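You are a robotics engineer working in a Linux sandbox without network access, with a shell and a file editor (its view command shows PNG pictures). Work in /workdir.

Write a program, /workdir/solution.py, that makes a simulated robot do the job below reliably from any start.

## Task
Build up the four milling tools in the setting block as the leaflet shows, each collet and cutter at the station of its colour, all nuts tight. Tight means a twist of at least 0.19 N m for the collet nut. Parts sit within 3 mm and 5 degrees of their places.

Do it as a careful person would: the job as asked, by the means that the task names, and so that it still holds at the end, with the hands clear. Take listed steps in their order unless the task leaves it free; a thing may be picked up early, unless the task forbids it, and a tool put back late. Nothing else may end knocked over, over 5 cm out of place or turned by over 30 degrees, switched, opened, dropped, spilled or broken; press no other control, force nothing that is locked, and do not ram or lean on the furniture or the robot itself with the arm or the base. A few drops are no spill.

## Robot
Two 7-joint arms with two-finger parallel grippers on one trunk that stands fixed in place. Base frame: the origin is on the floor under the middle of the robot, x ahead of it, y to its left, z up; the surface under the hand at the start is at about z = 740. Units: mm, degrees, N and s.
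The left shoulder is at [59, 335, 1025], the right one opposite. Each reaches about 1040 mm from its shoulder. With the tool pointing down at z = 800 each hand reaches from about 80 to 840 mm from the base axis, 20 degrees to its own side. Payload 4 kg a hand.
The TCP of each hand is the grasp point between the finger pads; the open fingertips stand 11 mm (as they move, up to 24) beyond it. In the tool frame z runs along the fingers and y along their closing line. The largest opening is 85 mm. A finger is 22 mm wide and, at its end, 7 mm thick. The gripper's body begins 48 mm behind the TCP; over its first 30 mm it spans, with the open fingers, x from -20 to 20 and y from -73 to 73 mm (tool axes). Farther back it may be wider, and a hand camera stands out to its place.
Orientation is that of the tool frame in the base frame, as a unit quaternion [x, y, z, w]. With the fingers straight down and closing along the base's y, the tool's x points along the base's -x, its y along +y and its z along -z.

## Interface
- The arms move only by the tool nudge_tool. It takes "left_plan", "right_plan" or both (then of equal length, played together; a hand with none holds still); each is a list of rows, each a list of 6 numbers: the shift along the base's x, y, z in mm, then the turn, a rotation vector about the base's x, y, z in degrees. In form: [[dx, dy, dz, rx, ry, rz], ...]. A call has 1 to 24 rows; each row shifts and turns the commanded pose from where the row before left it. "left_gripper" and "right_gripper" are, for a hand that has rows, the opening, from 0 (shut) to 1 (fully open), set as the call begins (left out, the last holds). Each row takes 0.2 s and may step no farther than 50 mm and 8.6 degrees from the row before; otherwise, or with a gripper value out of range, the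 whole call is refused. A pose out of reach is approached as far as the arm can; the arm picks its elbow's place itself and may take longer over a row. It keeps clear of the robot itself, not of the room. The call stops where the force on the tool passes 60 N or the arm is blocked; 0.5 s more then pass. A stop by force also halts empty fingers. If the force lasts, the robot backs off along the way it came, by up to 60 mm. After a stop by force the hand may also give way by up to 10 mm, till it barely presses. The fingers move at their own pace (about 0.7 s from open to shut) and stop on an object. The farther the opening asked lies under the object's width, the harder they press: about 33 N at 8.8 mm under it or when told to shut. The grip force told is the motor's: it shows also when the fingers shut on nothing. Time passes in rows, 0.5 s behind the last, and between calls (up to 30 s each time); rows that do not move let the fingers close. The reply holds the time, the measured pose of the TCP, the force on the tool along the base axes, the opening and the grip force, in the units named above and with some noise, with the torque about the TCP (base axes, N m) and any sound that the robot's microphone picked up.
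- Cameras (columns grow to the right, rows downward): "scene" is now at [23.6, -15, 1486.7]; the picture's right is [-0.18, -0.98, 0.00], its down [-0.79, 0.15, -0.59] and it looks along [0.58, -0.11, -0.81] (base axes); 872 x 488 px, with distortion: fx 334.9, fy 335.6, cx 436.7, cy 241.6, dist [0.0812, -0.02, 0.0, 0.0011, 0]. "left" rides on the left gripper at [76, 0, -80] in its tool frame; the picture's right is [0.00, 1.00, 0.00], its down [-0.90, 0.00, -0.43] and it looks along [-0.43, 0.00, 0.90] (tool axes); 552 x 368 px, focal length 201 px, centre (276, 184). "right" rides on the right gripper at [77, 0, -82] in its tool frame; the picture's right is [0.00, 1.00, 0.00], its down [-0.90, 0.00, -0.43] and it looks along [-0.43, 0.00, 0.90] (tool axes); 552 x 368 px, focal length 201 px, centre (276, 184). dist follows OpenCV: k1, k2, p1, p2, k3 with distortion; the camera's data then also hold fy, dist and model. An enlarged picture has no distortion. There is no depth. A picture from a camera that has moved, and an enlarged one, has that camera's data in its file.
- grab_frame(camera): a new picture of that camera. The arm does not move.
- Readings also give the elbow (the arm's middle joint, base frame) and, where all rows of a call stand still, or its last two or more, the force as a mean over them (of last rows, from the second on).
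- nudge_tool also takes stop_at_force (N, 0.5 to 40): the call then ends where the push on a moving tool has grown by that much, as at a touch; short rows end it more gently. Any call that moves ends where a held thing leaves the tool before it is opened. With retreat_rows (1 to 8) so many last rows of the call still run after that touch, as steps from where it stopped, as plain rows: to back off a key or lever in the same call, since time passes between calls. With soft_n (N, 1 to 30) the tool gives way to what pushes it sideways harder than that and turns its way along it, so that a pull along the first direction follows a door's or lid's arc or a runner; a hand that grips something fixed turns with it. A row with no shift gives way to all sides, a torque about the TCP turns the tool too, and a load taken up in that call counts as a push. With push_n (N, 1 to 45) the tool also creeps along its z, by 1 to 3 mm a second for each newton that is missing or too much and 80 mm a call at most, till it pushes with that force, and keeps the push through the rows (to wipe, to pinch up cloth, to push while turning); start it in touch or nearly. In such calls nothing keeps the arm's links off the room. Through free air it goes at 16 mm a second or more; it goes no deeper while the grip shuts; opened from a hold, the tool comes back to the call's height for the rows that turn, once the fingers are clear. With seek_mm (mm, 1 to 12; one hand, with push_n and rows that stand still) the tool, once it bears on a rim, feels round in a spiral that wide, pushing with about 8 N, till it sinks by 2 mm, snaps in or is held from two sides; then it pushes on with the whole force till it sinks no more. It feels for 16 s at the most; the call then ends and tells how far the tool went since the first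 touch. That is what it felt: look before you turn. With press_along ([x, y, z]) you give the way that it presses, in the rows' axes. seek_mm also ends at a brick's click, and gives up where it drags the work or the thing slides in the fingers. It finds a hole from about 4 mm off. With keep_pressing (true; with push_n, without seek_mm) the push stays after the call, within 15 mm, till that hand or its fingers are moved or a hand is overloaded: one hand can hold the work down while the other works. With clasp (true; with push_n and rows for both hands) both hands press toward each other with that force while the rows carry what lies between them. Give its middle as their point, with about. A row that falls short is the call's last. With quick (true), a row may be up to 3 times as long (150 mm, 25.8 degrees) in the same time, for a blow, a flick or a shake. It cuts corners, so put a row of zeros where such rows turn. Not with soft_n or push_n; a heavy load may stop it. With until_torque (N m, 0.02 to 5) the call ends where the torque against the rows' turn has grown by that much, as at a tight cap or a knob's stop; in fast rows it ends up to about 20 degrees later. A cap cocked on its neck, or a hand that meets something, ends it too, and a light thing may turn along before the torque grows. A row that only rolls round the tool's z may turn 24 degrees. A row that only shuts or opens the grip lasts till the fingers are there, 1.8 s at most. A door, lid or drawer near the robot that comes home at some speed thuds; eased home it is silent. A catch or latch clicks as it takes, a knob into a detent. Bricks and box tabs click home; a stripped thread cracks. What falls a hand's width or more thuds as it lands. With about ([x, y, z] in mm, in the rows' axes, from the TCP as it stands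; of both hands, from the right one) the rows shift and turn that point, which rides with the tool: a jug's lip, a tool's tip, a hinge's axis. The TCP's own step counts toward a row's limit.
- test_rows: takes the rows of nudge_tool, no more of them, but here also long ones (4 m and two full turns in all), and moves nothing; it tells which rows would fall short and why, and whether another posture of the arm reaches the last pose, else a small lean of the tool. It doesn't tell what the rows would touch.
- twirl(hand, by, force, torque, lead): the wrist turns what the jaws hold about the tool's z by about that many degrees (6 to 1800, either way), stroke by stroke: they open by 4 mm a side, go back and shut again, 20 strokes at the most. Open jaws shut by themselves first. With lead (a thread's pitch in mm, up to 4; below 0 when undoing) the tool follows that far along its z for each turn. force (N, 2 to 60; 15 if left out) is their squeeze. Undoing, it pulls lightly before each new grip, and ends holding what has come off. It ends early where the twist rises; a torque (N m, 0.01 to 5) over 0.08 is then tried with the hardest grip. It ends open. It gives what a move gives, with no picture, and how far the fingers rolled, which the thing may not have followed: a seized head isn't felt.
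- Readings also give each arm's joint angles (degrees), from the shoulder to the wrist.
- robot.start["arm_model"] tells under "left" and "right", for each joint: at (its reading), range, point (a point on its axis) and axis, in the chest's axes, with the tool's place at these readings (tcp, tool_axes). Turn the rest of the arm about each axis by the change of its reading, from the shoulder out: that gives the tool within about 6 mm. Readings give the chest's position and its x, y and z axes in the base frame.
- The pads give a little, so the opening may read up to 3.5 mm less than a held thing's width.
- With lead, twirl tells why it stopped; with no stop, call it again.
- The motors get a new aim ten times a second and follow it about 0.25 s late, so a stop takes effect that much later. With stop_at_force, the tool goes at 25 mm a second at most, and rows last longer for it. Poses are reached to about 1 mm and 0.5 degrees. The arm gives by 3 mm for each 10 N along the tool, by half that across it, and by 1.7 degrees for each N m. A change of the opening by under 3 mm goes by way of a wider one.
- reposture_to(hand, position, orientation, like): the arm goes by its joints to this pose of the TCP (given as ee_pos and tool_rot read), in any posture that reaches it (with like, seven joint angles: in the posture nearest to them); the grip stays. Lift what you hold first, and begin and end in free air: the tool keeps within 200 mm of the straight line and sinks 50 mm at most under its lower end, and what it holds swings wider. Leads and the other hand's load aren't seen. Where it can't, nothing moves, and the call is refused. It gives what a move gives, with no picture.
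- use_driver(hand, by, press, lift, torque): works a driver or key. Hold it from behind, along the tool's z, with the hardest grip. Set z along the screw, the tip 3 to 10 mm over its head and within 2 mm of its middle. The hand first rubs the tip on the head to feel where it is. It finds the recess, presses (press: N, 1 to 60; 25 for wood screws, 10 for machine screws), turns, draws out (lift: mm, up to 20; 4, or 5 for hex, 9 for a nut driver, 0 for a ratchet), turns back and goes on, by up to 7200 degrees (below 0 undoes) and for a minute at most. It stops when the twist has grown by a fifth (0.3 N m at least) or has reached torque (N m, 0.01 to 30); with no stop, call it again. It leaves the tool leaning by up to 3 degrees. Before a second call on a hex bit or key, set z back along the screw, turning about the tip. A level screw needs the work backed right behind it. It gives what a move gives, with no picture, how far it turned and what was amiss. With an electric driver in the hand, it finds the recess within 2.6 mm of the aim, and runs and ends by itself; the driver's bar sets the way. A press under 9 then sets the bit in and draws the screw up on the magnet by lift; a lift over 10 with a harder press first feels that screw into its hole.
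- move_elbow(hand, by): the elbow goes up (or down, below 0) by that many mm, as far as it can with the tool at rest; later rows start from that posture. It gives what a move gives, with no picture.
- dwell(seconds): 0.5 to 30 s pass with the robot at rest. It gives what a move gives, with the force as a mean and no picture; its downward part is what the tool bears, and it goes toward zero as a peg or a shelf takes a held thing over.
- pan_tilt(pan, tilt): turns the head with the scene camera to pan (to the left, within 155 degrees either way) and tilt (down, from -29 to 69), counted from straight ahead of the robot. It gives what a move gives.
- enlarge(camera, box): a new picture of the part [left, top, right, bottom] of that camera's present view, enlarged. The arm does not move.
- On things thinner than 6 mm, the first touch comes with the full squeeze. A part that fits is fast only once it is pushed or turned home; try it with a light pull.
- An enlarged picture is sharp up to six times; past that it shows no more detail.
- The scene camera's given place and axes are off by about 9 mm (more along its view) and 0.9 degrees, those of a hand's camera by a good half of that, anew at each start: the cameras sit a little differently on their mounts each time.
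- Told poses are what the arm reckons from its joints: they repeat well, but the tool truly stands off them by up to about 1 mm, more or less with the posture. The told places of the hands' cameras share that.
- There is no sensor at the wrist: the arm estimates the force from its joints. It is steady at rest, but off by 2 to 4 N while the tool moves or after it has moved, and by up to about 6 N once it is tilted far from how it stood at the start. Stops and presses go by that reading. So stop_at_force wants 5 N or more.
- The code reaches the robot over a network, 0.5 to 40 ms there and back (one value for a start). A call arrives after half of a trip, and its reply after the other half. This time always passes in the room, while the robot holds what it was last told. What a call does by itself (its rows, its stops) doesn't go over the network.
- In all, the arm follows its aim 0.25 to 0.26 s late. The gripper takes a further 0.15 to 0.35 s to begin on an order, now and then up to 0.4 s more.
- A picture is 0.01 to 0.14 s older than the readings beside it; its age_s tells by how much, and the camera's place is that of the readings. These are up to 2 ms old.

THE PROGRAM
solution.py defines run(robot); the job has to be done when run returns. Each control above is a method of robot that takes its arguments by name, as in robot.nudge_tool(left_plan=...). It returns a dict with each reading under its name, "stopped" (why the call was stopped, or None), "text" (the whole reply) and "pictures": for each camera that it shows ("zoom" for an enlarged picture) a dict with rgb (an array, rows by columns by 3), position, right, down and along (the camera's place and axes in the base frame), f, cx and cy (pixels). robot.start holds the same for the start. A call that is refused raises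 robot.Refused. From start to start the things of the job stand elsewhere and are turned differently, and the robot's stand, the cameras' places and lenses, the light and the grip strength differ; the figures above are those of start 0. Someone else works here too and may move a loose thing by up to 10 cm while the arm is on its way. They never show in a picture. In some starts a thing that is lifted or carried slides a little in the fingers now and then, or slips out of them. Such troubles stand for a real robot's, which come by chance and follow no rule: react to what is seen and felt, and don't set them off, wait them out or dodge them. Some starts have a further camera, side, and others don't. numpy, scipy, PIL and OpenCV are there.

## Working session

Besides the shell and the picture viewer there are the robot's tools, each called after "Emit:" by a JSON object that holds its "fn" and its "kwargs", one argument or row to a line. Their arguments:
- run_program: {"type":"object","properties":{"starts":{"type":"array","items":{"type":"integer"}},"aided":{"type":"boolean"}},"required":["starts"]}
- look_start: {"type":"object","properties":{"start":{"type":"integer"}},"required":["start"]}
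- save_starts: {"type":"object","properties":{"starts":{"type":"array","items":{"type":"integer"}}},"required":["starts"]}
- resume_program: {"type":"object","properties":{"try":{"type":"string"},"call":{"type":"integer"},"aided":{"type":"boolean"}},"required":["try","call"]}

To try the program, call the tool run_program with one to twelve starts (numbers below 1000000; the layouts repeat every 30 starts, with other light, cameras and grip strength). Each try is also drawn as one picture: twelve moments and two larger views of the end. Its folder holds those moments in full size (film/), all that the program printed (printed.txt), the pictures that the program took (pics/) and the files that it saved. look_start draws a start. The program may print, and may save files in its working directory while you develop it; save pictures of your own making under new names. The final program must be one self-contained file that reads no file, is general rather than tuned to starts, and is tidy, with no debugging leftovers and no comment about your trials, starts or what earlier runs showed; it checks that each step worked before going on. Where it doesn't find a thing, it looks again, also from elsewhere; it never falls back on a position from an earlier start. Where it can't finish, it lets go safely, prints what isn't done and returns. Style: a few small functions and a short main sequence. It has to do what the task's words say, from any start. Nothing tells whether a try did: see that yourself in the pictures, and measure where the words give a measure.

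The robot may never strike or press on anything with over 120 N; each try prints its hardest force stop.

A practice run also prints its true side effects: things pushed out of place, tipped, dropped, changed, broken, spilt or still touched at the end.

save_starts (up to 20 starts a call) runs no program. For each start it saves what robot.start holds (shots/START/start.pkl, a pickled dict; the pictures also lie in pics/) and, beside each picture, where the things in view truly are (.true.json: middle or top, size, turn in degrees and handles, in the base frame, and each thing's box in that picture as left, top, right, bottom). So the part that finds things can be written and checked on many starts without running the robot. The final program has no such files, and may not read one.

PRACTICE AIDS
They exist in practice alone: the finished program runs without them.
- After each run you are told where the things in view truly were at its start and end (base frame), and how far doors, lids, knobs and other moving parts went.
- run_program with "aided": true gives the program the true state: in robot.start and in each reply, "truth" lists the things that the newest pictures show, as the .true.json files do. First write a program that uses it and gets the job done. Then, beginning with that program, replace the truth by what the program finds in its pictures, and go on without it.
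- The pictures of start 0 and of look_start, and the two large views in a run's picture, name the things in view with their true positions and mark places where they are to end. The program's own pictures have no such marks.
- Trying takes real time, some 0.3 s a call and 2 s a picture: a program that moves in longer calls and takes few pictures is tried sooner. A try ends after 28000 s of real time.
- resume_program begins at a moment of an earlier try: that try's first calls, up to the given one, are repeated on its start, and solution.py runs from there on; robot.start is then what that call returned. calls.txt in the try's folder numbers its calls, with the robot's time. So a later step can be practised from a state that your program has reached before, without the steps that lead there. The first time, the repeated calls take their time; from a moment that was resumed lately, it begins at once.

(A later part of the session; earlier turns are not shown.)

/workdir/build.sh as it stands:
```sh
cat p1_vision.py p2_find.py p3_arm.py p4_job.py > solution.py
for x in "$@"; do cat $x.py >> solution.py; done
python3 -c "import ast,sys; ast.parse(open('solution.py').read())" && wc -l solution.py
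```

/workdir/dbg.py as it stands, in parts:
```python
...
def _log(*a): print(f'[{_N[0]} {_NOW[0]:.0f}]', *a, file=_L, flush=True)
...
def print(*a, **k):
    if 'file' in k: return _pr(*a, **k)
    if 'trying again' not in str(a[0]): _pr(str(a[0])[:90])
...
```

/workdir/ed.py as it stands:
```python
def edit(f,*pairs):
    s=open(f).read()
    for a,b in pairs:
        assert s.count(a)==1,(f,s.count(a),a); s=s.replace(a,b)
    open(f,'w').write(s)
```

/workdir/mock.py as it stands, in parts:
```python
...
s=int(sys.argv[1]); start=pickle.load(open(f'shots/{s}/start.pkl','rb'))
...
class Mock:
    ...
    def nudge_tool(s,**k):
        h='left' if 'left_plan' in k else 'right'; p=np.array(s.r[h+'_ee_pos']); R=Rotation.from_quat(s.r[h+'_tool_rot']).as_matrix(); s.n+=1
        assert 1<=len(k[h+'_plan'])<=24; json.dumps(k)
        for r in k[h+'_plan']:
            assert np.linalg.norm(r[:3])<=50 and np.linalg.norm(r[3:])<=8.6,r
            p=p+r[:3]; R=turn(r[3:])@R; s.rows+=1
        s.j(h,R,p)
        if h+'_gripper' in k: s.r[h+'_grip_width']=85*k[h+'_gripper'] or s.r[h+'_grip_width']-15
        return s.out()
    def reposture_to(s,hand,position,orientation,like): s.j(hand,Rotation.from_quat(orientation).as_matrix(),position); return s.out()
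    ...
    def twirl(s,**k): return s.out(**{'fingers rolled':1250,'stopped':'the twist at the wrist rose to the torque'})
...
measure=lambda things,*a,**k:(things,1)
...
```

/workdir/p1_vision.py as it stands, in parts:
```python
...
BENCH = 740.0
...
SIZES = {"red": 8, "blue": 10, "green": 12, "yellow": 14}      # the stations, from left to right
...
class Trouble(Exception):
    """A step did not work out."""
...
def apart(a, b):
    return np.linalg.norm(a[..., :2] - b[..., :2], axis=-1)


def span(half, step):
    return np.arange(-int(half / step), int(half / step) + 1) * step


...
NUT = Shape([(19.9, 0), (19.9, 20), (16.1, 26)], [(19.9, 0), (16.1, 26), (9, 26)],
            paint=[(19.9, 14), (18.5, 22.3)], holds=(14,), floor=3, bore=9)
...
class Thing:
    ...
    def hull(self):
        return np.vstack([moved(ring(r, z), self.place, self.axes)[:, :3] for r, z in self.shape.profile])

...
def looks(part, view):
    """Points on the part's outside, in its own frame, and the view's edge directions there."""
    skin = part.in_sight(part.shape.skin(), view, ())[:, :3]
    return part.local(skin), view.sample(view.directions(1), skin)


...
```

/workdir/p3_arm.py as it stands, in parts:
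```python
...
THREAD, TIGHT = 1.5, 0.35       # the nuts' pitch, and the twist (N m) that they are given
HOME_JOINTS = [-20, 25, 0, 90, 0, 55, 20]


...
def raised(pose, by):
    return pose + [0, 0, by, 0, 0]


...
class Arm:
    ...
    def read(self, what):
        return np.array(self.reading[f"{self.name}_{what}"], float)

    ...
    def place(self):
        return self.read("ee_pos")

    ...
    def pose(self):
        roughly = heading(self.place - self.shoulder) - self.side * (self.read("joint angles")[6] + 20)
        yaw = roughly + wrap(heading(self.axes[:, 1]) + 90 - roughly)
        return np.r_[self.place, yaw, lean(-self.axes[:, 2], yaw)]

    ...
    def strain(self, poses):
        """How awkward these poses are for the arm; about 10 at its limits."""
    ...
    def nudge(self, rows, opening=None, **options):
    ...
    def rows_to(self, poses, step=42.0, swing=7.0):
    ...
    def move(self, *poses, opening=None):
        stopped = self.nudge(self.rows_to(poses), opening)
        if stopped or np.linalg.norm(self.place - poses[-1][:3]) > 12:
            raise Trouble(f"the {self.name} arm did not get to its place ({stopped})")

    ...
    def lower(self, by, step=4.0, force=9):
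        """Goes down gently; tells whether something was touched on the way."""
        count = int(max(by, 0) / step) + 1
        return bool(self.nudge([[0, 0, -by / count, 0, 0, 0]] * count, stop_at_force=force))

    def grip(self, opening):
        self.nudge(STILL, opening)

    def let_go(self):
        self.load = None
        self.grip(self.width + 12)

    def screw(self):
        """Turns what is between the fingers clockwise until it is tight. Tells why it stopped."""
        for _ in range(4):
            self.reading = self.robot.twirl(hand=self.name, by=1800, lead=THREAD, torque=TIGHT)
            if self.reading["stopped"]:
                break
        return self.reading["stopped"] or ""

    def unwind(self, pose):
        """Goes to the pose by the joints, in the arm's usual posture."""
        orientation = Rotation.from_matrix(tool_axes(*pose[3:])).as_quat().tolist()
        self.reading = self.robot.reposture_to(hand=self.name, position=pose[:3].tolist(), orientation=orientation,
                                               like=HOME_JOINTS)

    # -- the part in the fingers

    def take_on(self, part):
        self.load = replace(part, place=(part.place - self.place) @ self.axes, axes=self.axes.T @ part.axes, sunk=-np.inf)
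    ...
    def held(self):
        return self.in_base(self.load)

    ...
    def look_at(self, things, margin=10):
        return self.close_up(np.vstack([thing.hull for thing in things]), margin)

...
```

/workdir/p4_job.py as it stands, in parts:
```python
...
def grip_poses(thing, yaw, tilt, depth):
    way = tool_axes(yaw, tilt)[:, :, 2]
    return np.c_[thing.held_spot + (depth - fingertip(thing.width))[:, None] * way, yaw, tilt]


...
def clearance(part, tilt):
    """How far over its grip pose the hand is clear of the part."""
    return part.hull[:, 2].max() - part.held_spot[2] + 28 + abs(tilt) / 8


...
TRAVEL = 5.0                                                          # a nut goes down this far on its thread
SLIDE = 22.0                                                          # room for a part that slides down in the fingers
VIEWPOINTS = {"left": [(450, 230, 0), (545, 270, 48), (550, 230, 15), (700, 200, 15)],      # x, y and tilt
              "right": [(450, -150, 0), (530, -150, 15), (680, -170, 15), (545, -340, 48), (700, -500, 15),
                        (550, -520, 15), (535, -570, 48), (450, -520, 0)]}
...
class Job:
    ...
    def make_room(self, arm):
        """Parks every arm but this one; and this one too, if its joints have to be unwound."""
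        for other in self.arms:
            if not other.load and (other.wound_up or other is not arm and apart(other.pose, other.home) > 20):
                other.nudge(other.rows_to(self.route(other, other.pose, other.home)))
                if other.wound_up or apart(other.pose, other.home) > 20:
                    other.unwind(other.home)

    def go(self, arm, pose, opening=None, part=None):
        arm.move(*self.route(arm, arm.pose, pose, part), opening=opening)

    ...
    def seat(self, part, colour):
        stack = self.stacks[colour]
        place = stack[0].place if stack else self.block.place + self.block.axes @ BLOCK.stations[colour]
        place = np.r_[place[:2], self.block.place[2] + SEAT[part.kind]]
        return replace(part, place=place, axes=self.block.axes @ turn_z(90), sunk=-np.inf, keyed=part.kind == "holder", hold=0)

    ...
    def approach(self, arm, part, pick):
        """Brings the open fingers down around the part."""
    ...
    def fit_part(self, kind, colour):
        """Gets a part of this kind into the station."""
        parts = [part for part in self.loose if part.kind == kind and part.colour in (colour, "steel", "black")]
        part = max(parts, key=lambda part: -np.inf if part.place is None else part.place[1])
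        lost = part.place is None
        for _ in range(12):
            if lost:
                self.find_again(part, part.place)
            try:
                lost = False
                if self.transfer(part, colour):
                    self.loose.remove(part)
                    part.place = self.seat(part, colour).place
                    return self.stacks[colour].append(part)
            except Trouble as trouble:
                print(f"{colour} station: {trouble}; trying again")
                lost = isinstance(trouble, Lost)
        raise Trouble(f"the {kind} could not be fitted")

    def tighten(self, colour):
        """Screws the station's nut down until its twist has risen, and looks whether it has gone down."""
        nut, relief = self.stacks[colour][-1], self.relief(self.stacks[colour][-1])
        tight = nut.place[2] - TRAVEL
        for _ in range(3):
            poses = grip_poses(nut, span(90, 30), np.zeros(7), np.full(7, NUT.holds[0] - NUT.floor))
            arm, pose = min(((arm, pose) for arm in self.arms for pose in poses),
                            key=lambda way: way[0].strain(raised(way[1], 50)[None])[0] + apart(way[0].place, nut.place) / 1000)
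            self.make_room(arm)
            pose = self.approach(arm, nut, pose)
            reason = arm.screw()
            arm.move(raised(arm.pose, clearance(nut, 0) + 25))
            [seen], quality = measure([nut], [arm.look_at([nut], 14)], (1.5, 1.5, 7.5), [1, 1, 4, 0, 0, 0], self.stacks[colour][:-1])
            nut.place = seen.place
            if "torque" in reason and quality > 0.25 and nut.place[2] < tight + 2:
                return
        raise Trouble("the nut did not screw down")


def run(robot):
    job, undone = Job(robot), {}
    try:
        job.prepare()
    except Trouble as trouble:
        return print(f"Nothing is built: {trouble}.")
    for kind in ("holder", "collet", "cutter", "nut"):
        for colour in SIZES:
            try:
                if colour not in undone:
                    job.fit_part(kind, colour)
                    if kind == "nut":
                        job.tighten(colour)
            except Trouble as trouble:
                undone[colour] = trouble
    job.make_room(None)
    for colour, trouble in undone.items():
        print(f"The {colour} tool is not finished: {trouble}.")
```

```bash
cd /workdir && for i in 1_vision 2_find 3_arm 4_job; do cp p$i.py p${i:0:1}.bak; done && cat > e1.py <<'EOF'
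from ed import edit
edit('p3_arm.py',
('''        self.reading = self.robot.reposture_to(hand=self.name, position=pose[:3].tolist(), orientation=orientation,
                                               like=HOME_JOINTS)
''','''        try:
            self.reading = self.robot.reposture_to(hand=self.name, position=pose[:3].tolist(), orientation=orientation,
                                                   like=HOME_JOINTS)
        except self.robot.Refused:
            self.nudge(self.rows_to([pose]))
'''),
('''    def screw(self):''','''    def give_up_load(self):
        """Lowers whatever the hand still holds until it rests on something, and lets go."""
        if self.load:
            drop, self.load = self.held.hull[:, 2].min() - BENCH + SLIDE, None
            self.lower(drop)
            self.let_go()
            self.nudge([[0, 0, 30, 0, 0, 0]] * 2)

    def screw(self):'''),
('''HOME_JOINTS = [-20, 25, 0, 90, 0, 55, 20]
''','''SLIDE = 22.0                    # room for a part that slides down in the fingers
HOME_JOINTS = [-20, 25, 0, 90, 0, 55, 20]
'''))
edit('p4_job.py',
('''SLIDE = 22.0                                                          # room for a part that slides down in the fingers
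''',''),
('''                print(f"{colour} station: {trouble}; trying again")
                lost = isinstance(trouble, Lost)
''','''                print(f"{colour} station: {trouble}; trying again")
                lost = isinstance(trouble, Lost)
                for arm in self.arms:
                    arm.give_up_load()
'''))
edit('mock.py',("85*k[h+'_gripper'] or s.r[h+'_grip_width']-15","85*k[h+'_gripper'] or s.r[h+'_grip_width']-(10 if abs(s.r[h+'_grip_width']-33.8)<.3 else 15)"))
EOF
python3 e1.py && python3 mock.py 2 v | cut -c1-150
```

```text
holder steel left [898. 147. 813. -20.  40.] [ 627. -131.  826.  -59.   40.] seat
holder steel left [859.  56. 813. -30.  40.] [ 626. -207.  826.  -52.   40.] seat
holder steel right [ 749. -120.  814.    0.   16.] [ 629. -290.  828.   77.   16.] seat
holder steel right [ 769. -285.  814.  -10.   16.] [ 628. -366.  828.   46.   16.] seat
collet red right [ 418. -543.  784.    0.    0.] [ 630. -136.  854.    0.    0.] seat
collet blue right [ 422. -383.  784.    0.    0.] [ 630. -212.  854.    0.    0.] seat
collet green right [ 574. -695.  766.   95.    0.] [ 487. -352.  767.    0.   -0.] STAGE
green station: the fingers missed the collet; trying again
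collet green right [ 576. -711.  766.  -85.    0.] [478. -32. 767. 180.   0.] STAGE
collet green right [460. -32. 765.   0.  56.] [ 478. -342.  788.  100.  -28.] STAGE
collet green right [ 480. -352.  784.    0.    0.] [ 630. -288.  854.    0.    0.] seat
collet yellow right [ 512. -508.  784.    0.    0.] [ 630. -364.  854.    0.    0.] seat
cutter red right [ 726. -509.  823.   20.    8.] [ 629. -136.  881.   20.    8.] seat
cutter blue right [ 667. -590.  823.   20.    8.] [ 629. -212.  881.   20.    8.] seat
cutter green right [ 753. -468.  823.   10.   16.] [ 627. -288.  881.   10.   16.] seat
cutter yellow right [ 697. -549.  823.   10.    8.] [ 629. -364.  881.   10.    8.] seat
nut black left [594. 232. 768. -40.  16.] [ 627. -133.  858.  -40.   16.] seat
nut black right [384. -20. 766.  20.   0.] [ 630. -212.  856.    0.    0.] seat
nut black right [ 440. -120.  766.    0.    0.] [ 630. -288.  856.    0.    0.] seat
nut black right [ 520. -195.  767.   50.    8.] [ 628. -364.  857.    0.    8.] seat
The red tool is not finished: the nut did not screw down.
The blue tool is not finished: the nut did not screw down.
The green tool is not finished: the nut did not screw down.
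The yellow tool is not finished: the nut did not screw down.
258 calls 1826 rows
```

```bash
cd /workdir && for s in 1 5 6 13; do echo == $s; grep -h 'twirl\|tighten\|TIGHT' runs/012_start$s/log.txt | sed 's/  */ /g; s/J \[[^]]*\]//; s/F \[[^]]*\]//' | cut -c1-250 | head -14; done
```

```text
== 1
[244 403] . twirl r 1 [0 0 0] {'by': 1800, 'lead': 1.5, 'torque': 0.35} -> [580.1 -86.5 855.5]  w 60.1 ['fingers rolled: 533.0', 'strokes: 7']
[245 472] . twirl r 1 [0 0 0] {'by': 1800, 'lead': 1.5, 'torque': 0.35} -> [580. -86.6 854.7]  w 60.1 ['fingers rolled: 540.0', 'strokes: 7']
[246 512] . twirl r 1 [0 0 0] {'by': 1800, 'lead': 1.5, 'torque': 0.35} -> [580.1 -87. 854.3]  w 60.1 STOP ['fingers rolled: 250.0', 'strokes: 4', 'stopped: the twist at the wrist rose to the torque asked for']
[248 513] M 42 tighten nut q 0.78 p 1.00 moved [-0.3 0.2 -5.1] at [579.8 -86.7 825.3] err [-0.2 -0.7 0.3] tilt 0.0/0
[248 513] TIGHT red
[286 620] . twirl r 1 [0 0 0] {'by': 1800, 'lead': 1.5, 'torque': 0.35} -> [ 579.3 -238.9 853. ]  w 60.1 ['fingers rolled: 880.0', 'strokes: 6']
[287 673] . twirl r 1 [0 0 0] {'by': 1800, 'lead': 1.5, 'torque': 0.35} -> [ 579.3 -238.4 852.7]  w 60.1 STOP ['fingers rolled: 373.0', 'strokes: 5', 'stopped: the twist at the wrist rose to the torque asked for']
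[289 674] M 48 tighten nut q 0.66 p 1.00 moved [ 0.4 0.5 -4.8] at [ 579.7 -238. 825.9] err [-0.3 0. 0.9] tilt 0.0/0
[289 674] TIGHT green
[331 787] . twirl r 1 [0 0 0] {'by': 1800, 'lead': 1.5, 'torque': 0.35} -> [ 580.2 -313.9 853.3]  w 58.1 ['fingers rolled: 900.0', 'strokes: 6']
[332 839] . twirl r 1 [0 0 0] {'by': 1800, 'lead': 1.5, 'torque': 0.35} -> [ 579.7 -313.8 852.8]  w 58.1 STOP ['fingers rolled: 361.0', 'strokes: 5', 'stopped: the twist at the wrist rose to the torque asked for']
[334 840] M 54 tighten nut q 0.71 p 1.00 moved [ 0.7 1.2 -4.6] at [ 579.8 -313.8 826.1] err [-0.2 0.2 1.1] tilt 0.0/0
[334 840] TIGHT yellow
== 5
[426 451] X tighten the right arm did not get to its place (None)
[464 556] . twirl r 1 [0 0 0] {'by': 1800, 'lead': 1.5, 'torque': 0.35} -> [ 630. -161.5 852.9]  w 58.0 ['fingers rolled: 870.0', 'strokes: 6']
[465 609] . twirl r 1 [0 0 0] {'by': 1800, 'lead': 1.5, 'torque': 0.35} -> [ 630. -161.8 852.9]  w 58.0 STOP ['fingers rolled: 399.0', 'strokes: 5', 'stopped: the twist at the wrist rose to the torque asked for']
[467 610] M 61 tighten nut q 0.71 p 0.99 moved [ 0.4 0.4 -5.1] at [ 629.8 -161.4 825.2] err [-0.2 0.6 0.2] tilt 0.0/0
[467 610] TIGHT blue
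[505 715] . twirl r 1 [0 0 0] {'by': 1800, 'lead': 1.5, 'torque': 0.35} -> [ 630.2 -237.7 852.2]  w 59.5 ['fingers rolled: 880.0', 'strokes: 6']
[506 770] . twirl r 1 [0 0 0] {'by': 1800, 'lead': 1.5, 'torque': 0.35} -> [ 629.2 -237.6 851.1]  w 59.1 STOP ['fingers rolled: 450.0', 'strokes: 5', 'stopped: the twist at the wrist rose to the torque asked for']
[508 771] M 67 tighten nut q 0.65 p 0.97 moved [ 0.2 -0. -4.8] at [ 629.7 -237.8 825.6] err [-0.3 0.2 0.6] tilt 0.0/0
[508 771] TIGHT green
[549 879] . twirl r 1 [0 0 0] {'by': 1800, 'lead': 1.5, 'torque': 0.35} -> [ 629.6 -313.7 852.6]  w 60.1 ['fingers rolled: 900.0', 'strokes: 6']
[550 932] . twirl r 1 [0 0 0] {'by': 1800, 'lead': 1.5, 'torque': 0.35} -> [ 630. -313.5 851.3]  w 59.1 STOP ['fingers rolled: 425.0', 'strokes: 5', 'stopped: the twist at the wrist rose to the torque asked for']
[552 933] M 73 tighten nut q 0.58 p 0.97 moved [ 1.2 0.6 -3.7] at [ 630.7 -313.3 826.8] err [0.7 0.7 1.8] tilt 0.0/0
[552 933] TIGHT yellow
== 6
[286 456] . twirl r 1 [0 0 0] {'by': 1800, 'lead': 1.5, 'torque': 0.35} -> [629.2 -36. 851.9]  w 60.0 ['fingers rolled: 930.0', 'strokes: 6']
[287 509] . twirl r 1 [0 0 0] {'by': 1800, 'lead': 1.5, 'torque': 0.35} -> [629.2 -36. 851.5]  w 60.0 STOP ['fingers rolled: 399.0', 'strokes: 5', 'stopped: the twist at the wrist rose to the torque asked for']
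[289 510] M 52 tighten nut q 0.79 p 0.99 moved [-0.7 -0.5 -5.6] at [629.3 -36.1 824.6] err [-0.7 -0.1 -0.4] tilt 0.0/0
[289 510] TIGHT red
[309 606] . twirl r 1 [0 0 0] {'by': 1800, 'lead': 1.5, 'torque': 0.35} -> [ 629.6 -111.4 852.9]  w 58.1 ['fingers rolled: 910.0', 'strokes: 6']
[310 659] . twirl r 1 [0 0 0] {'by': 1800, 'lead': 1.5, 'torque': 0.35} -> [ 629.6 -110.7 852.5]  w 58.1 STOP ['fingers rolled: 399.0', 'strokes: 5', 'stopped: the twist at the wrist rose to the torque asked for']
[312 660] M 58 tighten nut q 0.73 p 1.00 moved [-0.4 0.6 -5. ] at [ 629.3 -111. 825. ] err [-0.7 1. 0. ] tilt 0.0/0
[312 660] TIGHT blue
[334 757] . twirl r 1 [0 0 0] {'by': 1800, 'lead': 1.5, 'torque': 0.35} -> [ 629.4 -186.6 853.1]  w 58.1 ['fingers rolled: 920.0', 'strokes: 6']
[335 810] . twirl r 1 [0 0 0] {'by': 1800, 'lead': 1.5, 'torque': 0.35} -> [ 629.7 -186.4 852.3]  w 58.1 STOP ['fingers rolled: 399.0', 'strokes: 5', 'stopped: the twist at the wrist rose to the torque asked for']
[337 811] M 64 tighten nut q 0.69 p 0.94 moved [ 0.8 0.4 -3. ] at [ 630.3 -186.5 827.4] err [0.3 1.5 2.4] tilt 0.0/0
[342 830] . twirl r 1 [0 0 0] {'by': 1800, 'lead': 1.5, 'torque': 0.35} -> [ 629.8 -186.6 852. ]  w 60.0 STOP ['fingers rolled: 11.0', 'strokes: 2', 'stopped: the twist at the wrist rose to the torque asked for']
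[344 832] M 66 tighten nut q 0.67 p 1.00 moved [-0.9 -0.6 -2.4] at [ 629.5 -187. 824.4] err [-0.5 1. -0.6] tilt 0.0/0
[344 832] TIGHT green
== 13
[520 591] . twirl l 1 [0 0 0] {'by': 1800, 'lead': 1.5, 'torque': 0.35} -> [579.7 14.2 852.6]  w 60.5 ['fingers rolled: 840.0', 'strokes: 6']
[521 647] . twirl l 1 [0 0 0] {'by': 1800, 'lead': 1.5, 'torque': 0.35} -> [579.8 14.7 850.6]  w 60.0 STOP ['fingers rolled: 482.0', 'strokes: 5', 'stopped: the twist at the wrist rose to the torque asked for']
[523 648] M 53 tighten nut q 0.75 p 0.97 moved [ 0.4 0.7 -5.3] at [579.9 14.5 824.7] err [-0.1 0.5 -0.3] tilt 0.0/0
[523 648] TIGHT red
[550 753] . twirl r 1 [0 0 0] {'by': 1800, 'lead': 1.5, 'torque': 0.35} -> [ 579.8 -138.2 856.7]  w 60.5 ['fingers rolled: 459.0', 'strokes: 8']
[551 814] . twirl r 1 [0 0 0] {'by': 1800, 'lead': 1.5, 'torque': 0.35} -> [ 579.7 -138.3 854.8]  w 60.5 ['fingers rolled: 700.0', 'strokes: 5']
[552 851] . twirl r 1 [0 0 0] {'by': 1800, 'lead': 1.5, 'torque': 0.35} -> [ 580.2 -137.8 854.3]  w 60.5 STOP ['fingers rolled: 181.0', 'strokes: 4', 'stopped: the twist at the wrist rose to the torque asked for']
[554 852] M 59 tighten nut q 0.65 p 1.00 moved [ 0.4 -0.4 -5.3] at [ 580.2 -138.5 825.3] err [ 0.2 -0.5 0.3] tilt 0.0/0
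[554 852] TIGHT green
[592 958] . twirl r 1 [0 0 0] {'by': 1800, 'lead': 1.5, 'torque': 0.35} -> [ 579.9 -214.5 854.8]  w 59.2 ['fingers rolled: 880.0', 'strokes: 6']
[593 1010] . twirl r 1 [0 0 0] {'by': 1800, 'lead': 1.5, 'torque': 0.35} -> [ 580.5 -214. 853.7]  w 58.0 STOP ['fingers rolled: 373.0', 'strokes: 5', 'stopped: the twist at the wrist rose to the torque asked for']
[595 1011] M 65 tighten nut q 0.71 p 0.89 moved [ 1.4 -0.2 -2. ] at [ 580.9 -214.2 828.7] err [ 0.9 -0.2 3.7] tilt 0.0/0
[600 1030] . twirl r 1 [0 0 0] {'by': 1800, 'lead': 1.5, 'torque': 0.35} -> [ 581.2 -213.7 853.9]  w 58.5 STOP ['fingers rolled: 8.0', 'strokes: 2', 'stopped: the twist at the wrist rose to the torque asked for']
[602 1031] M 67 tighten nut q 0.68 p 0.92 moved [ 0.1 -0.3 -0.4] at [ 580.8 -214.3 827.8] err [ 0.8 -0.3 2.8] tilt 0.0/0
```

```bash
cd /workdir && cat > e1.py <<'EOF'
from ed import edit
edit('p3_arm.py',
('''        """Turns what is between the fingers clockwise until it is tight. Tells why it stopped."""
        for _ in range(4):
            self.reading = self.robot.twirl(hand=self.name, by=1800, lead=THREAD, torque=TIGHT)
            if self.reading["stopped"]:
                break
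        return self.reading["stopped"] or ""
''','''        """Turns what is between the fingers clockwise. Tells how many turns it made, and whether it became tight."""
        turns = 0
        for _ in range(5):
            self.reading = self.robot.twirl(hand=self.name, by=1800, lead=THREAD, torque=TIGHT)
            turns += float(self.reading["fingers rolled"]) / 360
            if self.reading["stopped"]:
                break
        return turns, "torque" in (self.reading["stopped"] or "")
'''))
s=open('p4_job.py').read()
a=s.index('    def tighten(self, colour):'); b=s.index('def run(robot):')
s=s[:a]+'''    def screw_down(self, nut, colour, attempt):
        """Screws the nut down. Tells whether its twist rose at the thread's end: as far as it turned, or as it looks."""
        poses = grip_poses(nut, span(90, 30), np.zeros(7), np.full(7, NUT.holds[0] - NUT.floor))
        arm, pose = sorted(((arm, pose) for arm in self.arms for pose in poses),
                           key=lambda way: way[0].strain(raised(way[1], 50)[None])[0] + bool(apart(way[0].place, nut.place) > 80))[attempt]
        self.make_room(arm)
        self.approach(arm, nut, pose)
        turns, tight = arm.screw()
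        arm.move(raised(arm.pose, clearance(nut, 0) + 25))
        [seen], quality = measure([nut], [arm.look_at([nut], 14)], (1.5, 1.5, 7.5), [1, 1, 4, 0, 0, 0], self.stacks[colour][:-1])
        nut.place = seen.place
        travel = max(turns * THREAD, self.seat(nut, colour).place[2] - seen.place[2])
        return tight and quality > 0.25 and travel > TRAVEL - 1.5

    def tighten(self, colour):
        for attempt in range(4):
            try:
                if self.screw_down(self.stacks[colour][-1], colour, attempt):
                    return
            except Trouble as trouble:
                print(f"{colour} station: {trouble}; trying again")
        raise Trouble("the nut did not screw down")


'''+s[b:]
open('p4_job.py','w').write(s)
EOF
python3 e1.py && python3 mock.py 2 | cut -c1-150; grep -n "fingers rolled" runs/012_start6/log.txt | head -1 | cut -c1-50; grep -rn "rolled" runs/00[3-9]*/printed.txt | head -3 | cut -c1-300
```

```text
green station: the fingers missed the collet; trying again
226 calls 1666 rows
266:[286 456]   . twirl r 1 [0 0 0] {'by': 1800, '
runs/004_start0/printed.txt:75:twirl t 169.1 [ 629.7 -138.1  856.6] [50.4 -0.1 -0. ] F [-0.2, -0.1, -0.2] T [0.01, -0.06, 0.09] w 58.0 0.0 J [33.6, 51.2, 32.1, 67.6, -26.6, 68.0, -131.2] stop None ['fingers rolled: 1030.0', 'strokes: 6']
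runs/004_start0/printed.txt:77:twirl t 207.2 [ 629.8 -138.1  856.1] [175.4   0.3  -0.4] F [-0.3, -2.0, -0.1] T [0.34, -0.04, -0.06] w 58.0 0.1 J [19.1, 48.7, 1.5, 67.2, -1.6, 63.8, -22.0] stop the twist at the wrist rose to the torque asked for ['fingers rolled: 223.0', 'strokes: 4', 'stopped: the t
runs/004_start0/printed.txt:79:twirl t 219.9 [ 629.8 -138.1  856.5] [171.5   0.3  -0.3] F [0.1, -1.2, -0.3] T [0.22, 0.03, 0.08] w 57.7 0.1 J [19.7, 48.6, 2.6, 67.2, -2.3, 63.8, -25.5] stop the twist at the wrist rose to the torque asked for ['fingers rolled: 1.0', 'strokes: 2', 'stopped: the twist 
```

```bash
cd /workdir && grep -l 'fingers rolled' runs/*/solution.py | head; grep -h 'fingers rolled' runs/*/solution.py | sort | uniq -c | cut -c1-200; grep -n 'def screw' -A10 p3_arm.py
```

```text
runs/007_start0/solution.py
runs/008_start0/solution.py
runs/009_start0/solution.py
      3             turned += abs(arm.reading["fingers rolled"])
144:    def screw(self):
145-        """Turns what is between the fingers clockwise. Tells how many turns it made, and whether it became tight."""
146-        turns = 0
147-        for _ in range(5):
148-            self.reading = self.robot.twirl(hand=self.name, by=1800, lead=THREAD, torque=TIGHT)
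149-            turns += float(self.reading["fingers rolled"]) / 360
150-            if self.reading["stopped"]:
151-                break
152-        return turns, "torque" in (self.reading["stopped"] or "")
153-
154-    def unwind(self, pose):
```

```bash
cd /workdir && cat > hooks.py <<'EOF'


# ======== DEV ONLY: made-up slides at one station, drops at another
_H = {}
_ji = Job.__init__
def _jinit(s, robot):
    _ji(s, robot); r = _H['rng'] = np.random.default_rng(int(abs(sum(robot.start['left_ee_pos']) * 10)))
    _H['slide'], _H['drop'] = r.permutation(list(SIZES))[:2]; _H['done'] = set(); _log('HOOK', _H['slide'], _H['drop'])
Job.__init__ = _jinit
_fp = Job.fit_part
def _fit(s, kind, colour):
    _H['now'] = kind, colour
    if colour in (_H['slide'], _H['drop']): _fp(s, kind, colour)
Job.fit_part = _fit
Job.tighten = lambda s, c: None
_go = Job.go
def _hgo(s, arm, pose, opening=None, part=None):
    now, r = _H.get('now'), _H['rng']
    if arm.load and now not in _H['done']:
        _H['done'].add(now); load, arm.load = arm.load, None; w = arm.width
        if now[1] == _H['slide']:
            by = r.uniform(*{'holder': (8, 19), 'collet': (4, 9), 'cutter': (8, 19), 'nut': (5, 13)}[now[0]]); _log('HOOK slide', round(by, 1))
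            arm.grip(w + 8); arm.move(raised(arm.pose, by)); arm.grip(0); arm.load = load
        else:
            t = arm.pose[4]; h = r.uniform(45, 110); _log('HOOK drop', round(h))
            arm.move(raised(arm.pose, h))
            if now[0] == 'holder': arm.move(arm.pose + [0, 0, 0, 0, 20 if t < 12 else -20]); arm.grip(w + 20)
            else: arm.nudge([[0, 0, 0, 0, 0, 0]] + [np.r_[r.uniform(-8, 8, 2), 0, 0, 0, 0]] * 4, w + 20)
            arm.load = load; arm.grip(0)
    _go(s, arm, pose, opening, part)
Job.go = _hgo
EOF
bash build.sh dbg hooks
```

```text
1451 solution.py
```

Emit:
{"fn": "run_program", "kwargs": {
  "starts": [33,35,36,39,42,44,46],
  "aided": true
}}

```text
start 33: the program ran to its end; ended at 1125 s after 837 calls; force stops 0; side effects: none; picture: runs/016_start33/film.png
truly, at the start (base frame, mm): tool holder middle [654.0, -57.0, 780.0], turned 6.0 degrees; red collet middle [509.0, -579.0, 758.0], turned -157.0 degrees; twist drill middle [794.0, -563.0, 786.0], turned -58.0 degrees; tool holder middle [558.0, -299.0, 780.0], turned 114.0 degrees; blue collet middle [549.0, -457.0, 758.0], turned -132.0 degrees; end mill middle [847.0, -647.0, 786.0], turned -58.0 degrees; tool holder middle [761.0, -326.0, 780.0], turned -152.0 degrees; green collet middle [558.0, -620.0, 758.0], turned -10.0 degrees; ball mill middle [767.0, -520.0, 786.0], turned -58.0 degrees; tool holder middle [638.0, 217.0, 780.0], turned 170.0 degrees; yellow collet middle [444.0, -405.0, 758.0], turned -83.0 degrees; reamer middle [820.0, -605.0, 786.0], turned -58.0 degrees; collet nut middle [456.0, 161.0, 753.0], turned 113.0 degrees; collet nut middle [543.0, -9.0, 753.0], turned -103.0 degrees; collet nut middle [570.0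, 115.0, 753.0], turned -146.0 degrees; collet nut middle [557.0, -221.0, 753.0], turned 39.0 degrees
truly, at the end (base frame, mm): tool holder middle [437.0, -100.0, 762.0], turned 141.0 degrees; red collet middle [680.0, -136.0, 828.0], turned -157.0 degrees; twist drill middle [680.0, -136.0, 844.0], turned -17.0 degrees; tool holder middle [558.0, -299.0, 780.0], turned 114.0 degrees; blue collet middle [549.0, -457.0, 758.0], turned -132.0 degrees; end mill middle [847.0, -647.0, 786.0], turned -58.0 degrees; tool holder middle [761.0, -326.0, 780.0], turned -152.0 degrees; green collet middle [558.0, -620.0, 758.0], turned -10.0 degrees; ball mill middle [767.0, -520.0, 786.0], turned -58.0 degrees; tool holder middle [680.0, -137.0, 793.0], turned 92.0 degrees; yellow collet middle [444.0, -405.0, 758.0], turned -83.0 degrees; reamer middle [820.0, -605.0, 786.0], turned -58.0 degrees; collet nut middle [680.0, -137.0, 843.0], turned 113.0 degrees; collet nut middle [543.0, -9.0, 753.0], turned -103.0 degrees; collet nut middle [570.0, 115.0, 753.0], turned -146.0 degrees; collet nut middle [557.0, -221.0, 753.0], turned 39.0 degrees
The blue tool is not finished: the holder was not found.

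start 35: the program ran to its end; ended at 544 s after 413 calls; force stops 0; side effects: none; picture: runs/016_start35/film.png
truly, at the start (base frame, mm): tool holder middle [828.0, 111.0, 780.0], turned -20.0 degrees; red collet middle [417.0, -526.0, 758.0], turned 127.0 degrees; twist drill middle [715.0, -432.0, 786.0], turned -65.0 degrees; tool holder middle [392.0, -24.0, 780.0], turned 117.0 degrees; blue collet middle [526.0, -290.0, 758.0], turned 166.0 degrees; end mill middle [757.0, -523.0, 786.0], turned -65.0 degrees; tool holder middle [739.0, -231.0, 780.0], turned 37.0 degrees; green collet middle [659.0, -595.0, 758.0], turned -47.0 degrees; ball mill middle [695.0, -386.0, 786.0], turned -65.0 degrees; tool holder middle [737.0, -98.0, 780.0], turned -155.0 degrees; yellow collet middle [442.0, -397.0, 758.0], turned -54.0 degrees; reamer middle [736.0, -477.0, 786.0], turned -65.0 degrees; collet nut middle [541.0, 140.0, 753.0], turned -92.0 degrees; collet nut middle [395.0, 87.0, 753.0], turned -97.0 degrees; collet nut middle [499.0, 14.0, 753.0], turned 81.0 degrees; collet nut middle [571.0, -6.0, 753.0], turned -84.0 degrees
truly, at the end (base frame, mm): tool holder middle [630.0, -238.0, 793.0], turned -92.0 degrees; red collet middle [417.0, -526.0, 758.0], turned 127.0 degrees; twist drill middle [715.0, -432.0, 786.0], turned -65.0 degrees; tool holder middle [444.0, 45.0, 762.0], turned 157.0 degrees; blue collet middle [526.0, -290.0, 758.0], turned 166.0 degrees; end mill middle [757.0, -523.0, 786.0], turned -65.0 degrees; tool holder middle [739.0, -231.0, 780.0], turned 37.0 degrees; green collet middle [630.0, -238.0, 828.0], turned -44.0 degrees; ball mill middle [630.0, -238.0, 844.0], turned -68.0 degrees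; tool holder middle [737.0, -98.0, 780.0], turned -155.0 degrees; yellow collet middle [442.0, -397.0, 758.0], turned -54.0 degrees; reamer middle [736.0, -477.0, 786.0], turned -65.0 degrees; collet nut middle [630.0, -238.0, 843.0], turned -91.0 degrees; collet nut middle [395.0, 87.0, 753.0], turned -97.0 degrees; collet nut middle [499.0, 14.0, 753.0], turned 81.0 degrees; collet nut middle [571.0, -6.0, 753.0], turned -84.0 degrees
The yellow tool is not finished: the holder was not found.

start 36: the program ran to its end; ended at 532 s after 362 calls; force stops 0; side effects: none; picture: runs/016_start36/film.png
truly, at the start (base frame, mm): tool holder middle [623.0, 321.0, 780.0], turned -58.0 degrees; red collet middle [624.0, -479.0, 758.0], turned 74.0 degrees; twist drill middle [769.0, -464.0, 786.0], turned -115.0 degrees; tool holder middle [741.0, -43.0, 780.0], turned -81.0 degrees; blue collet middle [515.0, -288.0, 758.0], turned 54.0 degrees; end mill middle [726.0, -554.0, 786.0], turned -115.0 degrees; tool holder middle [523.0, -196.0, 780.0], turned -21.0 degrees; green collet middle [517.0, -647.0, 758.0], turned -62.0 degrees; ball mill middle [790.0, -419.0, 786.0], turned -115.0 degrees; tool holder middle [401.0, 152.0, 780.0], turned 156.0 degrees; yellow collet middle [491.0, -414.0, 758.0], turned -98.0 degrees; reamer middle [747.0, -509.0, 786.0], turned -115.0 degrees; collet nut middle [490.0, 325.0, 753.0], turned 121.0 degrees; collet nut middle [494.0, 211.0, 753.0], turned -6.0 degrees; collet nut middle [565.0, 142.0, 753.0], turned -72.0 degrees; collet nut middle [341.0, -45.0, 753.0], turned 25.0 degrees
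truly, at the end (base frame, mm): tool holder middle [630.0, -36.0, 793.0], turned -90.0 degrees; red collet middle [631.0, -36.0, 828.0], turned 114.0 degrees; twist drill middle [630.0, -36.0, 844.0], turned -116.0 degrees; tool holder middle [741.0, -43.0, 780.0], turned -81.0 degrees; blue collet middle [515.0, -288.0, 758.0], turned 54.0 degrees; end mill middle [726.0, -554.0, 786.0], turned -115.0 degrees; tool holder middle [523.0, -196.0, 780.0], turned -21.0 degrees; green collet middle [631.0, -188.0, 828.0], turned -55.0 degrees; ball mill middle [631.0, -188.0, 844.0], turned -118.0 degrees; tool holder middle [630.0, -188.0, 793.0], turned 90.0 degrees; yellow collet middle [491.0, -414.0, 758.0], turned -98.0 degrees; reamer middle [747.0, -509.0, 786.0], turned -115.0 degrees; collet nut middle [630.0, -36.0, 843.0], turned 122.0 degrees; collet nut middle [630.0, -188.0, 843.0], turned -3.0 degrees; collet nut middle [565.0, 142.0, 753.0], turned -72.0 degrees; collet nut middle [341.0, -45.0, 753.0], turned 25.0 degrees

start 39: the program ran to its end; ended at 619 s after 418 calls; force stops 0; side effects: none; picture: runs/016_start39/film.png
truly, at the start (base frame, mm): tool holder middle [533.0, -136.0, 780.0], turned -64.0 degrees; red collet middle [629.0, -516.0, 762.0], turned -90.0 degrees; twist drill middle [737.0, -476.0, 786.0], turned -65.0 degrees; tool holder middle [527.0, 295.0, 780.0], turned 12.0 degrees; blue collet middle [420.0, -372.0, 758.0], turned -170.0 degrees; end mill middle [779.0, -567.0, 786.0], turned -65.0 degrees; tool holder middle [680.0, 287.0, 780.0], turned 39.0 degrees; green collet middle [656.0, -641.0, 758.0], turned -72.0 degrees; ball mill middle [716.0, -430.0, 786.0], turned -65.0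 degrees; tool holder middle [815.0, -160.0, 780.0], turned 158.0 degrees; yellow collet middle [494.0, -523.0, 758.0], turned 86.0 degrees; reamer middle [758.0, -521.0, 786.0], turned -65.0 degrees; collet nut middle [475.0, 176.0, 753.0], turned 109.0 degrees; collet nut middle [588.0, 174.0, 753.0], turned -90.0 degrees; collet nut middle [448.0, 46.0, 753.0], turned -138.0 degrees; collet nut middle [602.0, -2.0, 753.0], turned -6.0 degrees
truly, at the end (base frame, mm): tool holder middle [533.0, -136.0, 780.0], turned -64.0 degrees; red collet middle [629.0, -516.0, 762.0], turned -90.0 degrees; twist drill middle [737.0, -476.0, 786.0], turned -66.0 degrees; tool holder middle [680.0, -162.0, 793.0], turned 90.0 degrees; blue collet middle [681.0, -162.0, 828.0], turned -62.0 degrees; end mill middle [681.0, -162.0, 844.0], turned -41.0 degrees; tool holder middle [680.0, -239.0, 793.0], turned 90.0 degrees; green collet middle [681.0, -238.0, 828.0], turned -73.0 degrees; ball mill middle [681.0, -238.0, 844.0], turned -67.0 degrees; tool holder middle [815.0, -160.0, 780.0], turned 158.0 degrees; yellow collet middle [494.0, -523.0, 758.0], turned 86.0 degrees; reamer middle [758.0, -521.0, 786.0], turned -66.0 degrees; collet nut middle [680.0, -162.0, 843.0], turned 123.0 degrees; collet nut middle [680.0, -239.0, 843.0], turned -70.0 degrees; collet nut middle [448.0, 46.0, 753.0], turned -138.0 degrees; collet nut middle [602.0, -2.0, 753.0], turned -6.0 degrees

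start 42: the program ran to its end; ended at 572 s after 643 calls; force stops 0; side effects: none; picture: runs/016_start42/film.png
truly, at the start (base frame, mm): tool holder middle [619.0, 278.0, 780.0], turned -64.0 degrees; red collet middle [603.0, -454.0, 758.0], turned 40.0 degrees; twist drill middle [718.0, -501.0, 786.0], turned -104.0 degrees; tool holder middle [735.0, 176.0, 780.0], turned -47.0 degrees; blue collet middle [478.0, -349.0, 758.0], turned 43.0 degrees; end mill middle [694.0, -598.0, 786.0], turned -104.0 degrees; tool holder middle [706.0, -125.0, 780.0], turned 111.0 degrees; green collet middle [429.0, -604.0, 758.0], turned 54.0 degrees; ball mill middle [729.0, -452.0, 786.0], turned -104.0 degrees; tool holder middle [652.0, -34.0, 780.0], turned -176.0 degrees; yellow collet middle [443.0, -469.0, 758.0], turned 87.0 degrees; reamer middle [706.0, -550.0, 786.0], turned -104.0 degrees; collet nut middle [452.0, 324.0, 753.0], turned 168.0 degrees; collet nut middle [357.0, 195.0, 753.0], turned 87.0 degrees; collet nut middle [487.0, 103.0, 753.0], turned -117.0 degrees; collet nut middle [488.0, -115.0, 753.0], turned -48.0 degrees
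truly, at the end (base frame, mm): tool holder middle [580.0, -238.0, 793.0], turned -90.0 degrees; red collet middle [603.0, -454.0, 758.0], turned 40.0 degrees; twist drill middle [718.0, -501.0, 786.0], turned -104.0 degrees; tool holder middle [580.0, -315.0, 793.0], turned -90.0 degrees; blue collet middle [478.0, -349.0, 758.0], turned 43.0 degrees; end mill middle [694.0, -598.0, 786.0], turned -104.0 degrees; tool holder middle [706.0, -125.0, 780.0], turned 111.0 degrees; green collet middle [388.0, -351.0, 751.0], turned -83.0 degrees; ball mill middle [729.0, -452.0, 786.0], turned -104.0 degrees; tool holder middle [652.0, -34.0, 780.0], turned -176.0 degrees; yellow collet middle [580.0, -315.0, 828.0], turned 82.0 degrees; reamer middle [580.0, -315.0, 844.0], turned -73.0 degrees; collet nut middle [580.0, -315.0, 843.0], turned 130.0 degrees; collet nut middle [357.0, 195.0, 753.0], turned 87.0 degrees; collet nut middle [487.0, 103.0, 753.0], turned -117.0 degrees; collet nut middle [488.0, -115.0, 753.0], turned -48.0 degrees
The green tool is not finished: the collet could not be fitted.

start 44: the program ran to its end; ended at 691 s after 457 calls; force stops 0; side effects: none; picture: runs/016_start44/film.png
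truly, at the start (base frame, mm): tool holder middle [726.0, 275.0, 780.0], turned 83.0 degrees; red collet middle [565.0, -535.0, 758.0], turned -160.0 degrees; tool holder middle [820.0, -56.0, 780.0], turned 66.0 degrees; blue collet middle [491.0, -322.0, 758.0], turned 93.0 degrees; end mill middle [712.0, -511.0, 786.0], turned -113.0 degrees; tool holder middle [604.0, 336.0, 780.0], turned -55.0 degrees; green collet middle [719.0, -578.0, 758.0], turned -2.0 degrees; ball mill middle [769.0, -372.0, 786.0], turned -113.0 degrees; tool holder middle [599.0, -268.0, 780.0], turned 146.0 degrees; yellow collet middle [508.0, -449.0, 758.0], turned -24.0 degrees; reamer middle [731.0, -464.0, 786.0], turned -113.0 degrees; collet nut middle [584.0, 235.0, 753.0], turned -168.0 degrees; collet nut middle [593.0, 94.0, 753.0], turned -80.0 degrees; collet nut middle [440.0, 48.0, 753.0], turned 177.0 degrees; collet nut middle [484.0, -84.0, 753.0], turned 89.0 degrees; holder rack middle [750.0, 100.0, 751.0], turned -90.0 degrees
truly, at the end (base frame, mm): tool holder middle [680.0, -314.0, 793.0], turned 90.0 degrees; red collet middle [565.0, -535.0, 758.0], turned -160.0 degrees; twist drill middle [750.0, -418.0, 786.0], turned -113.0 degrees; tool holder middle [820.0, -56.0, 780.0], turned 66.0 degrees; end mill middle [680.0, -161.0, 844.0], turned -120.0 degrees; tool holder middle [680.0, -162.0, 793.0], turned 89.0 degrees; green collet middle [719.0, -578.0, 758.0], turned -2.0 degrees; ball mill middle [769.0, -372.0, 786.0], turned -113.0 degrees; tool holder middle [599.0, -268.0, 780.0], turned 146.0 degrees; yellow collet middle [680.0, -314.0, 828.0], turned -25.0 degrees; reamer middle [680.0, -314.0, 844.0], turned -113.0 degrees; collet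 nut middle [680.0, -162.0, 843.0], turned -166.0 degrees; collet nut middle [680.0, -314.0, 843.0], turned -79.0 degrees; collet nut middle [440.0, 48.0, 753.0], turned 177.0 degrees; collet nut middle [484.0, -84.0, 753.0], turned 89.0 degrees; collet rack middle [630.0, -510.0, 748.0], turned -90.0 degrees

start 46: the program ran to its end; ended at 505 s after 452 calls; force stops 0; side effects: none; picture: runs/016_start46/film.png
truly, at the start (base frame, mm): tool holder middle [756.0, 321.0, 780.0], turned 2.0 degrees; red collet middle [411.0, -361.0, 758.0], turned 71.0 degrees; twist drill middle [755.0, -330.0, 786.0], turned -102.0 degrees; tool holder middle [657.0, 355.0, 780.0], turned -120.0 degrees; blue collet middle [554.0, -304.0, 758.0], turned -144.0 degrees; end mill middle [734.0, -428.0, 786.0], turned -102.0 degrees; tool holder middle [464.0, -19.0, 780.0], turned 55.0 degrees; green collet middle [419.0, -478.0, 758.0], turned 2.0 degrees; ball mill middle [766.0, -281.0, 786.0], turned -102.0 degrees; tool holder middle [732.0, -126.0, 780.0], turned -14.0 degrees; yellow collet middle [669.0, -389.0, 758.0], turned 18.0 degrees; reamer middle [745.0, -379.0, 786.0], turned -102.0 degrees; collet nut middle [447.0, 362.0, 753.0], turned 69.0 degrees; collet nut middle [518.0, 291.0, 753.0], turned -171.0 degrees; collet nut middle [478.0, 204.0, 753.0], turned 156.0 degrees; collet nut middle [524.0, 79.0, 753.0], turned -36.0 degrees
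truly, at the end (base frame, mm): tool holder middle [630.0, -265.0, 793.0], turned -91.0 degrees; red collet middle [411.0, -361.0, 758.0], turned 71.0 degrees; twist drill middle [755.0, -330.0, 786.0], turned -102.0 degrees; tool holder middle [630.0, -188.0, 793.0], turned -91.0 degrees; blue collet middle [554.0, -304.0, 758.0], turned -144.0 degrees; end mill middle [734.0, -428.0, 786.0], turned -102.0 degrees; tool holder middle [464.0, -19.0, 780.0], turned 55.0 degrees; green collet middle [630.0, -188.0, 828.0], turned 0.0 degrees; ball mill middle [630.0, -189.0, 844.0], turned -100.0 degrees; tool holder middle [732.0, -126.0, 780.0], turned -14.0 degrees; yellow collet middle [421.0, -307.0, 758.0], turned 9.0 degrees; reamer middle [745.0, -379.0, 786.0], turned -102.0 degrees; collet nut middle [630.0, -188.0, 843.0], turned 64.0 degrees; collet nut middle [518.0, 291.0, 753.0], turned -171.0 degrees; collet nut middle [478.0, 204.0, 753.0], turned 156.0 degrees; collet nut middle [524.0, 79.0, 753.0], turned -36.0 degrees
The yellow tool is not finished: the collet was not found.
```

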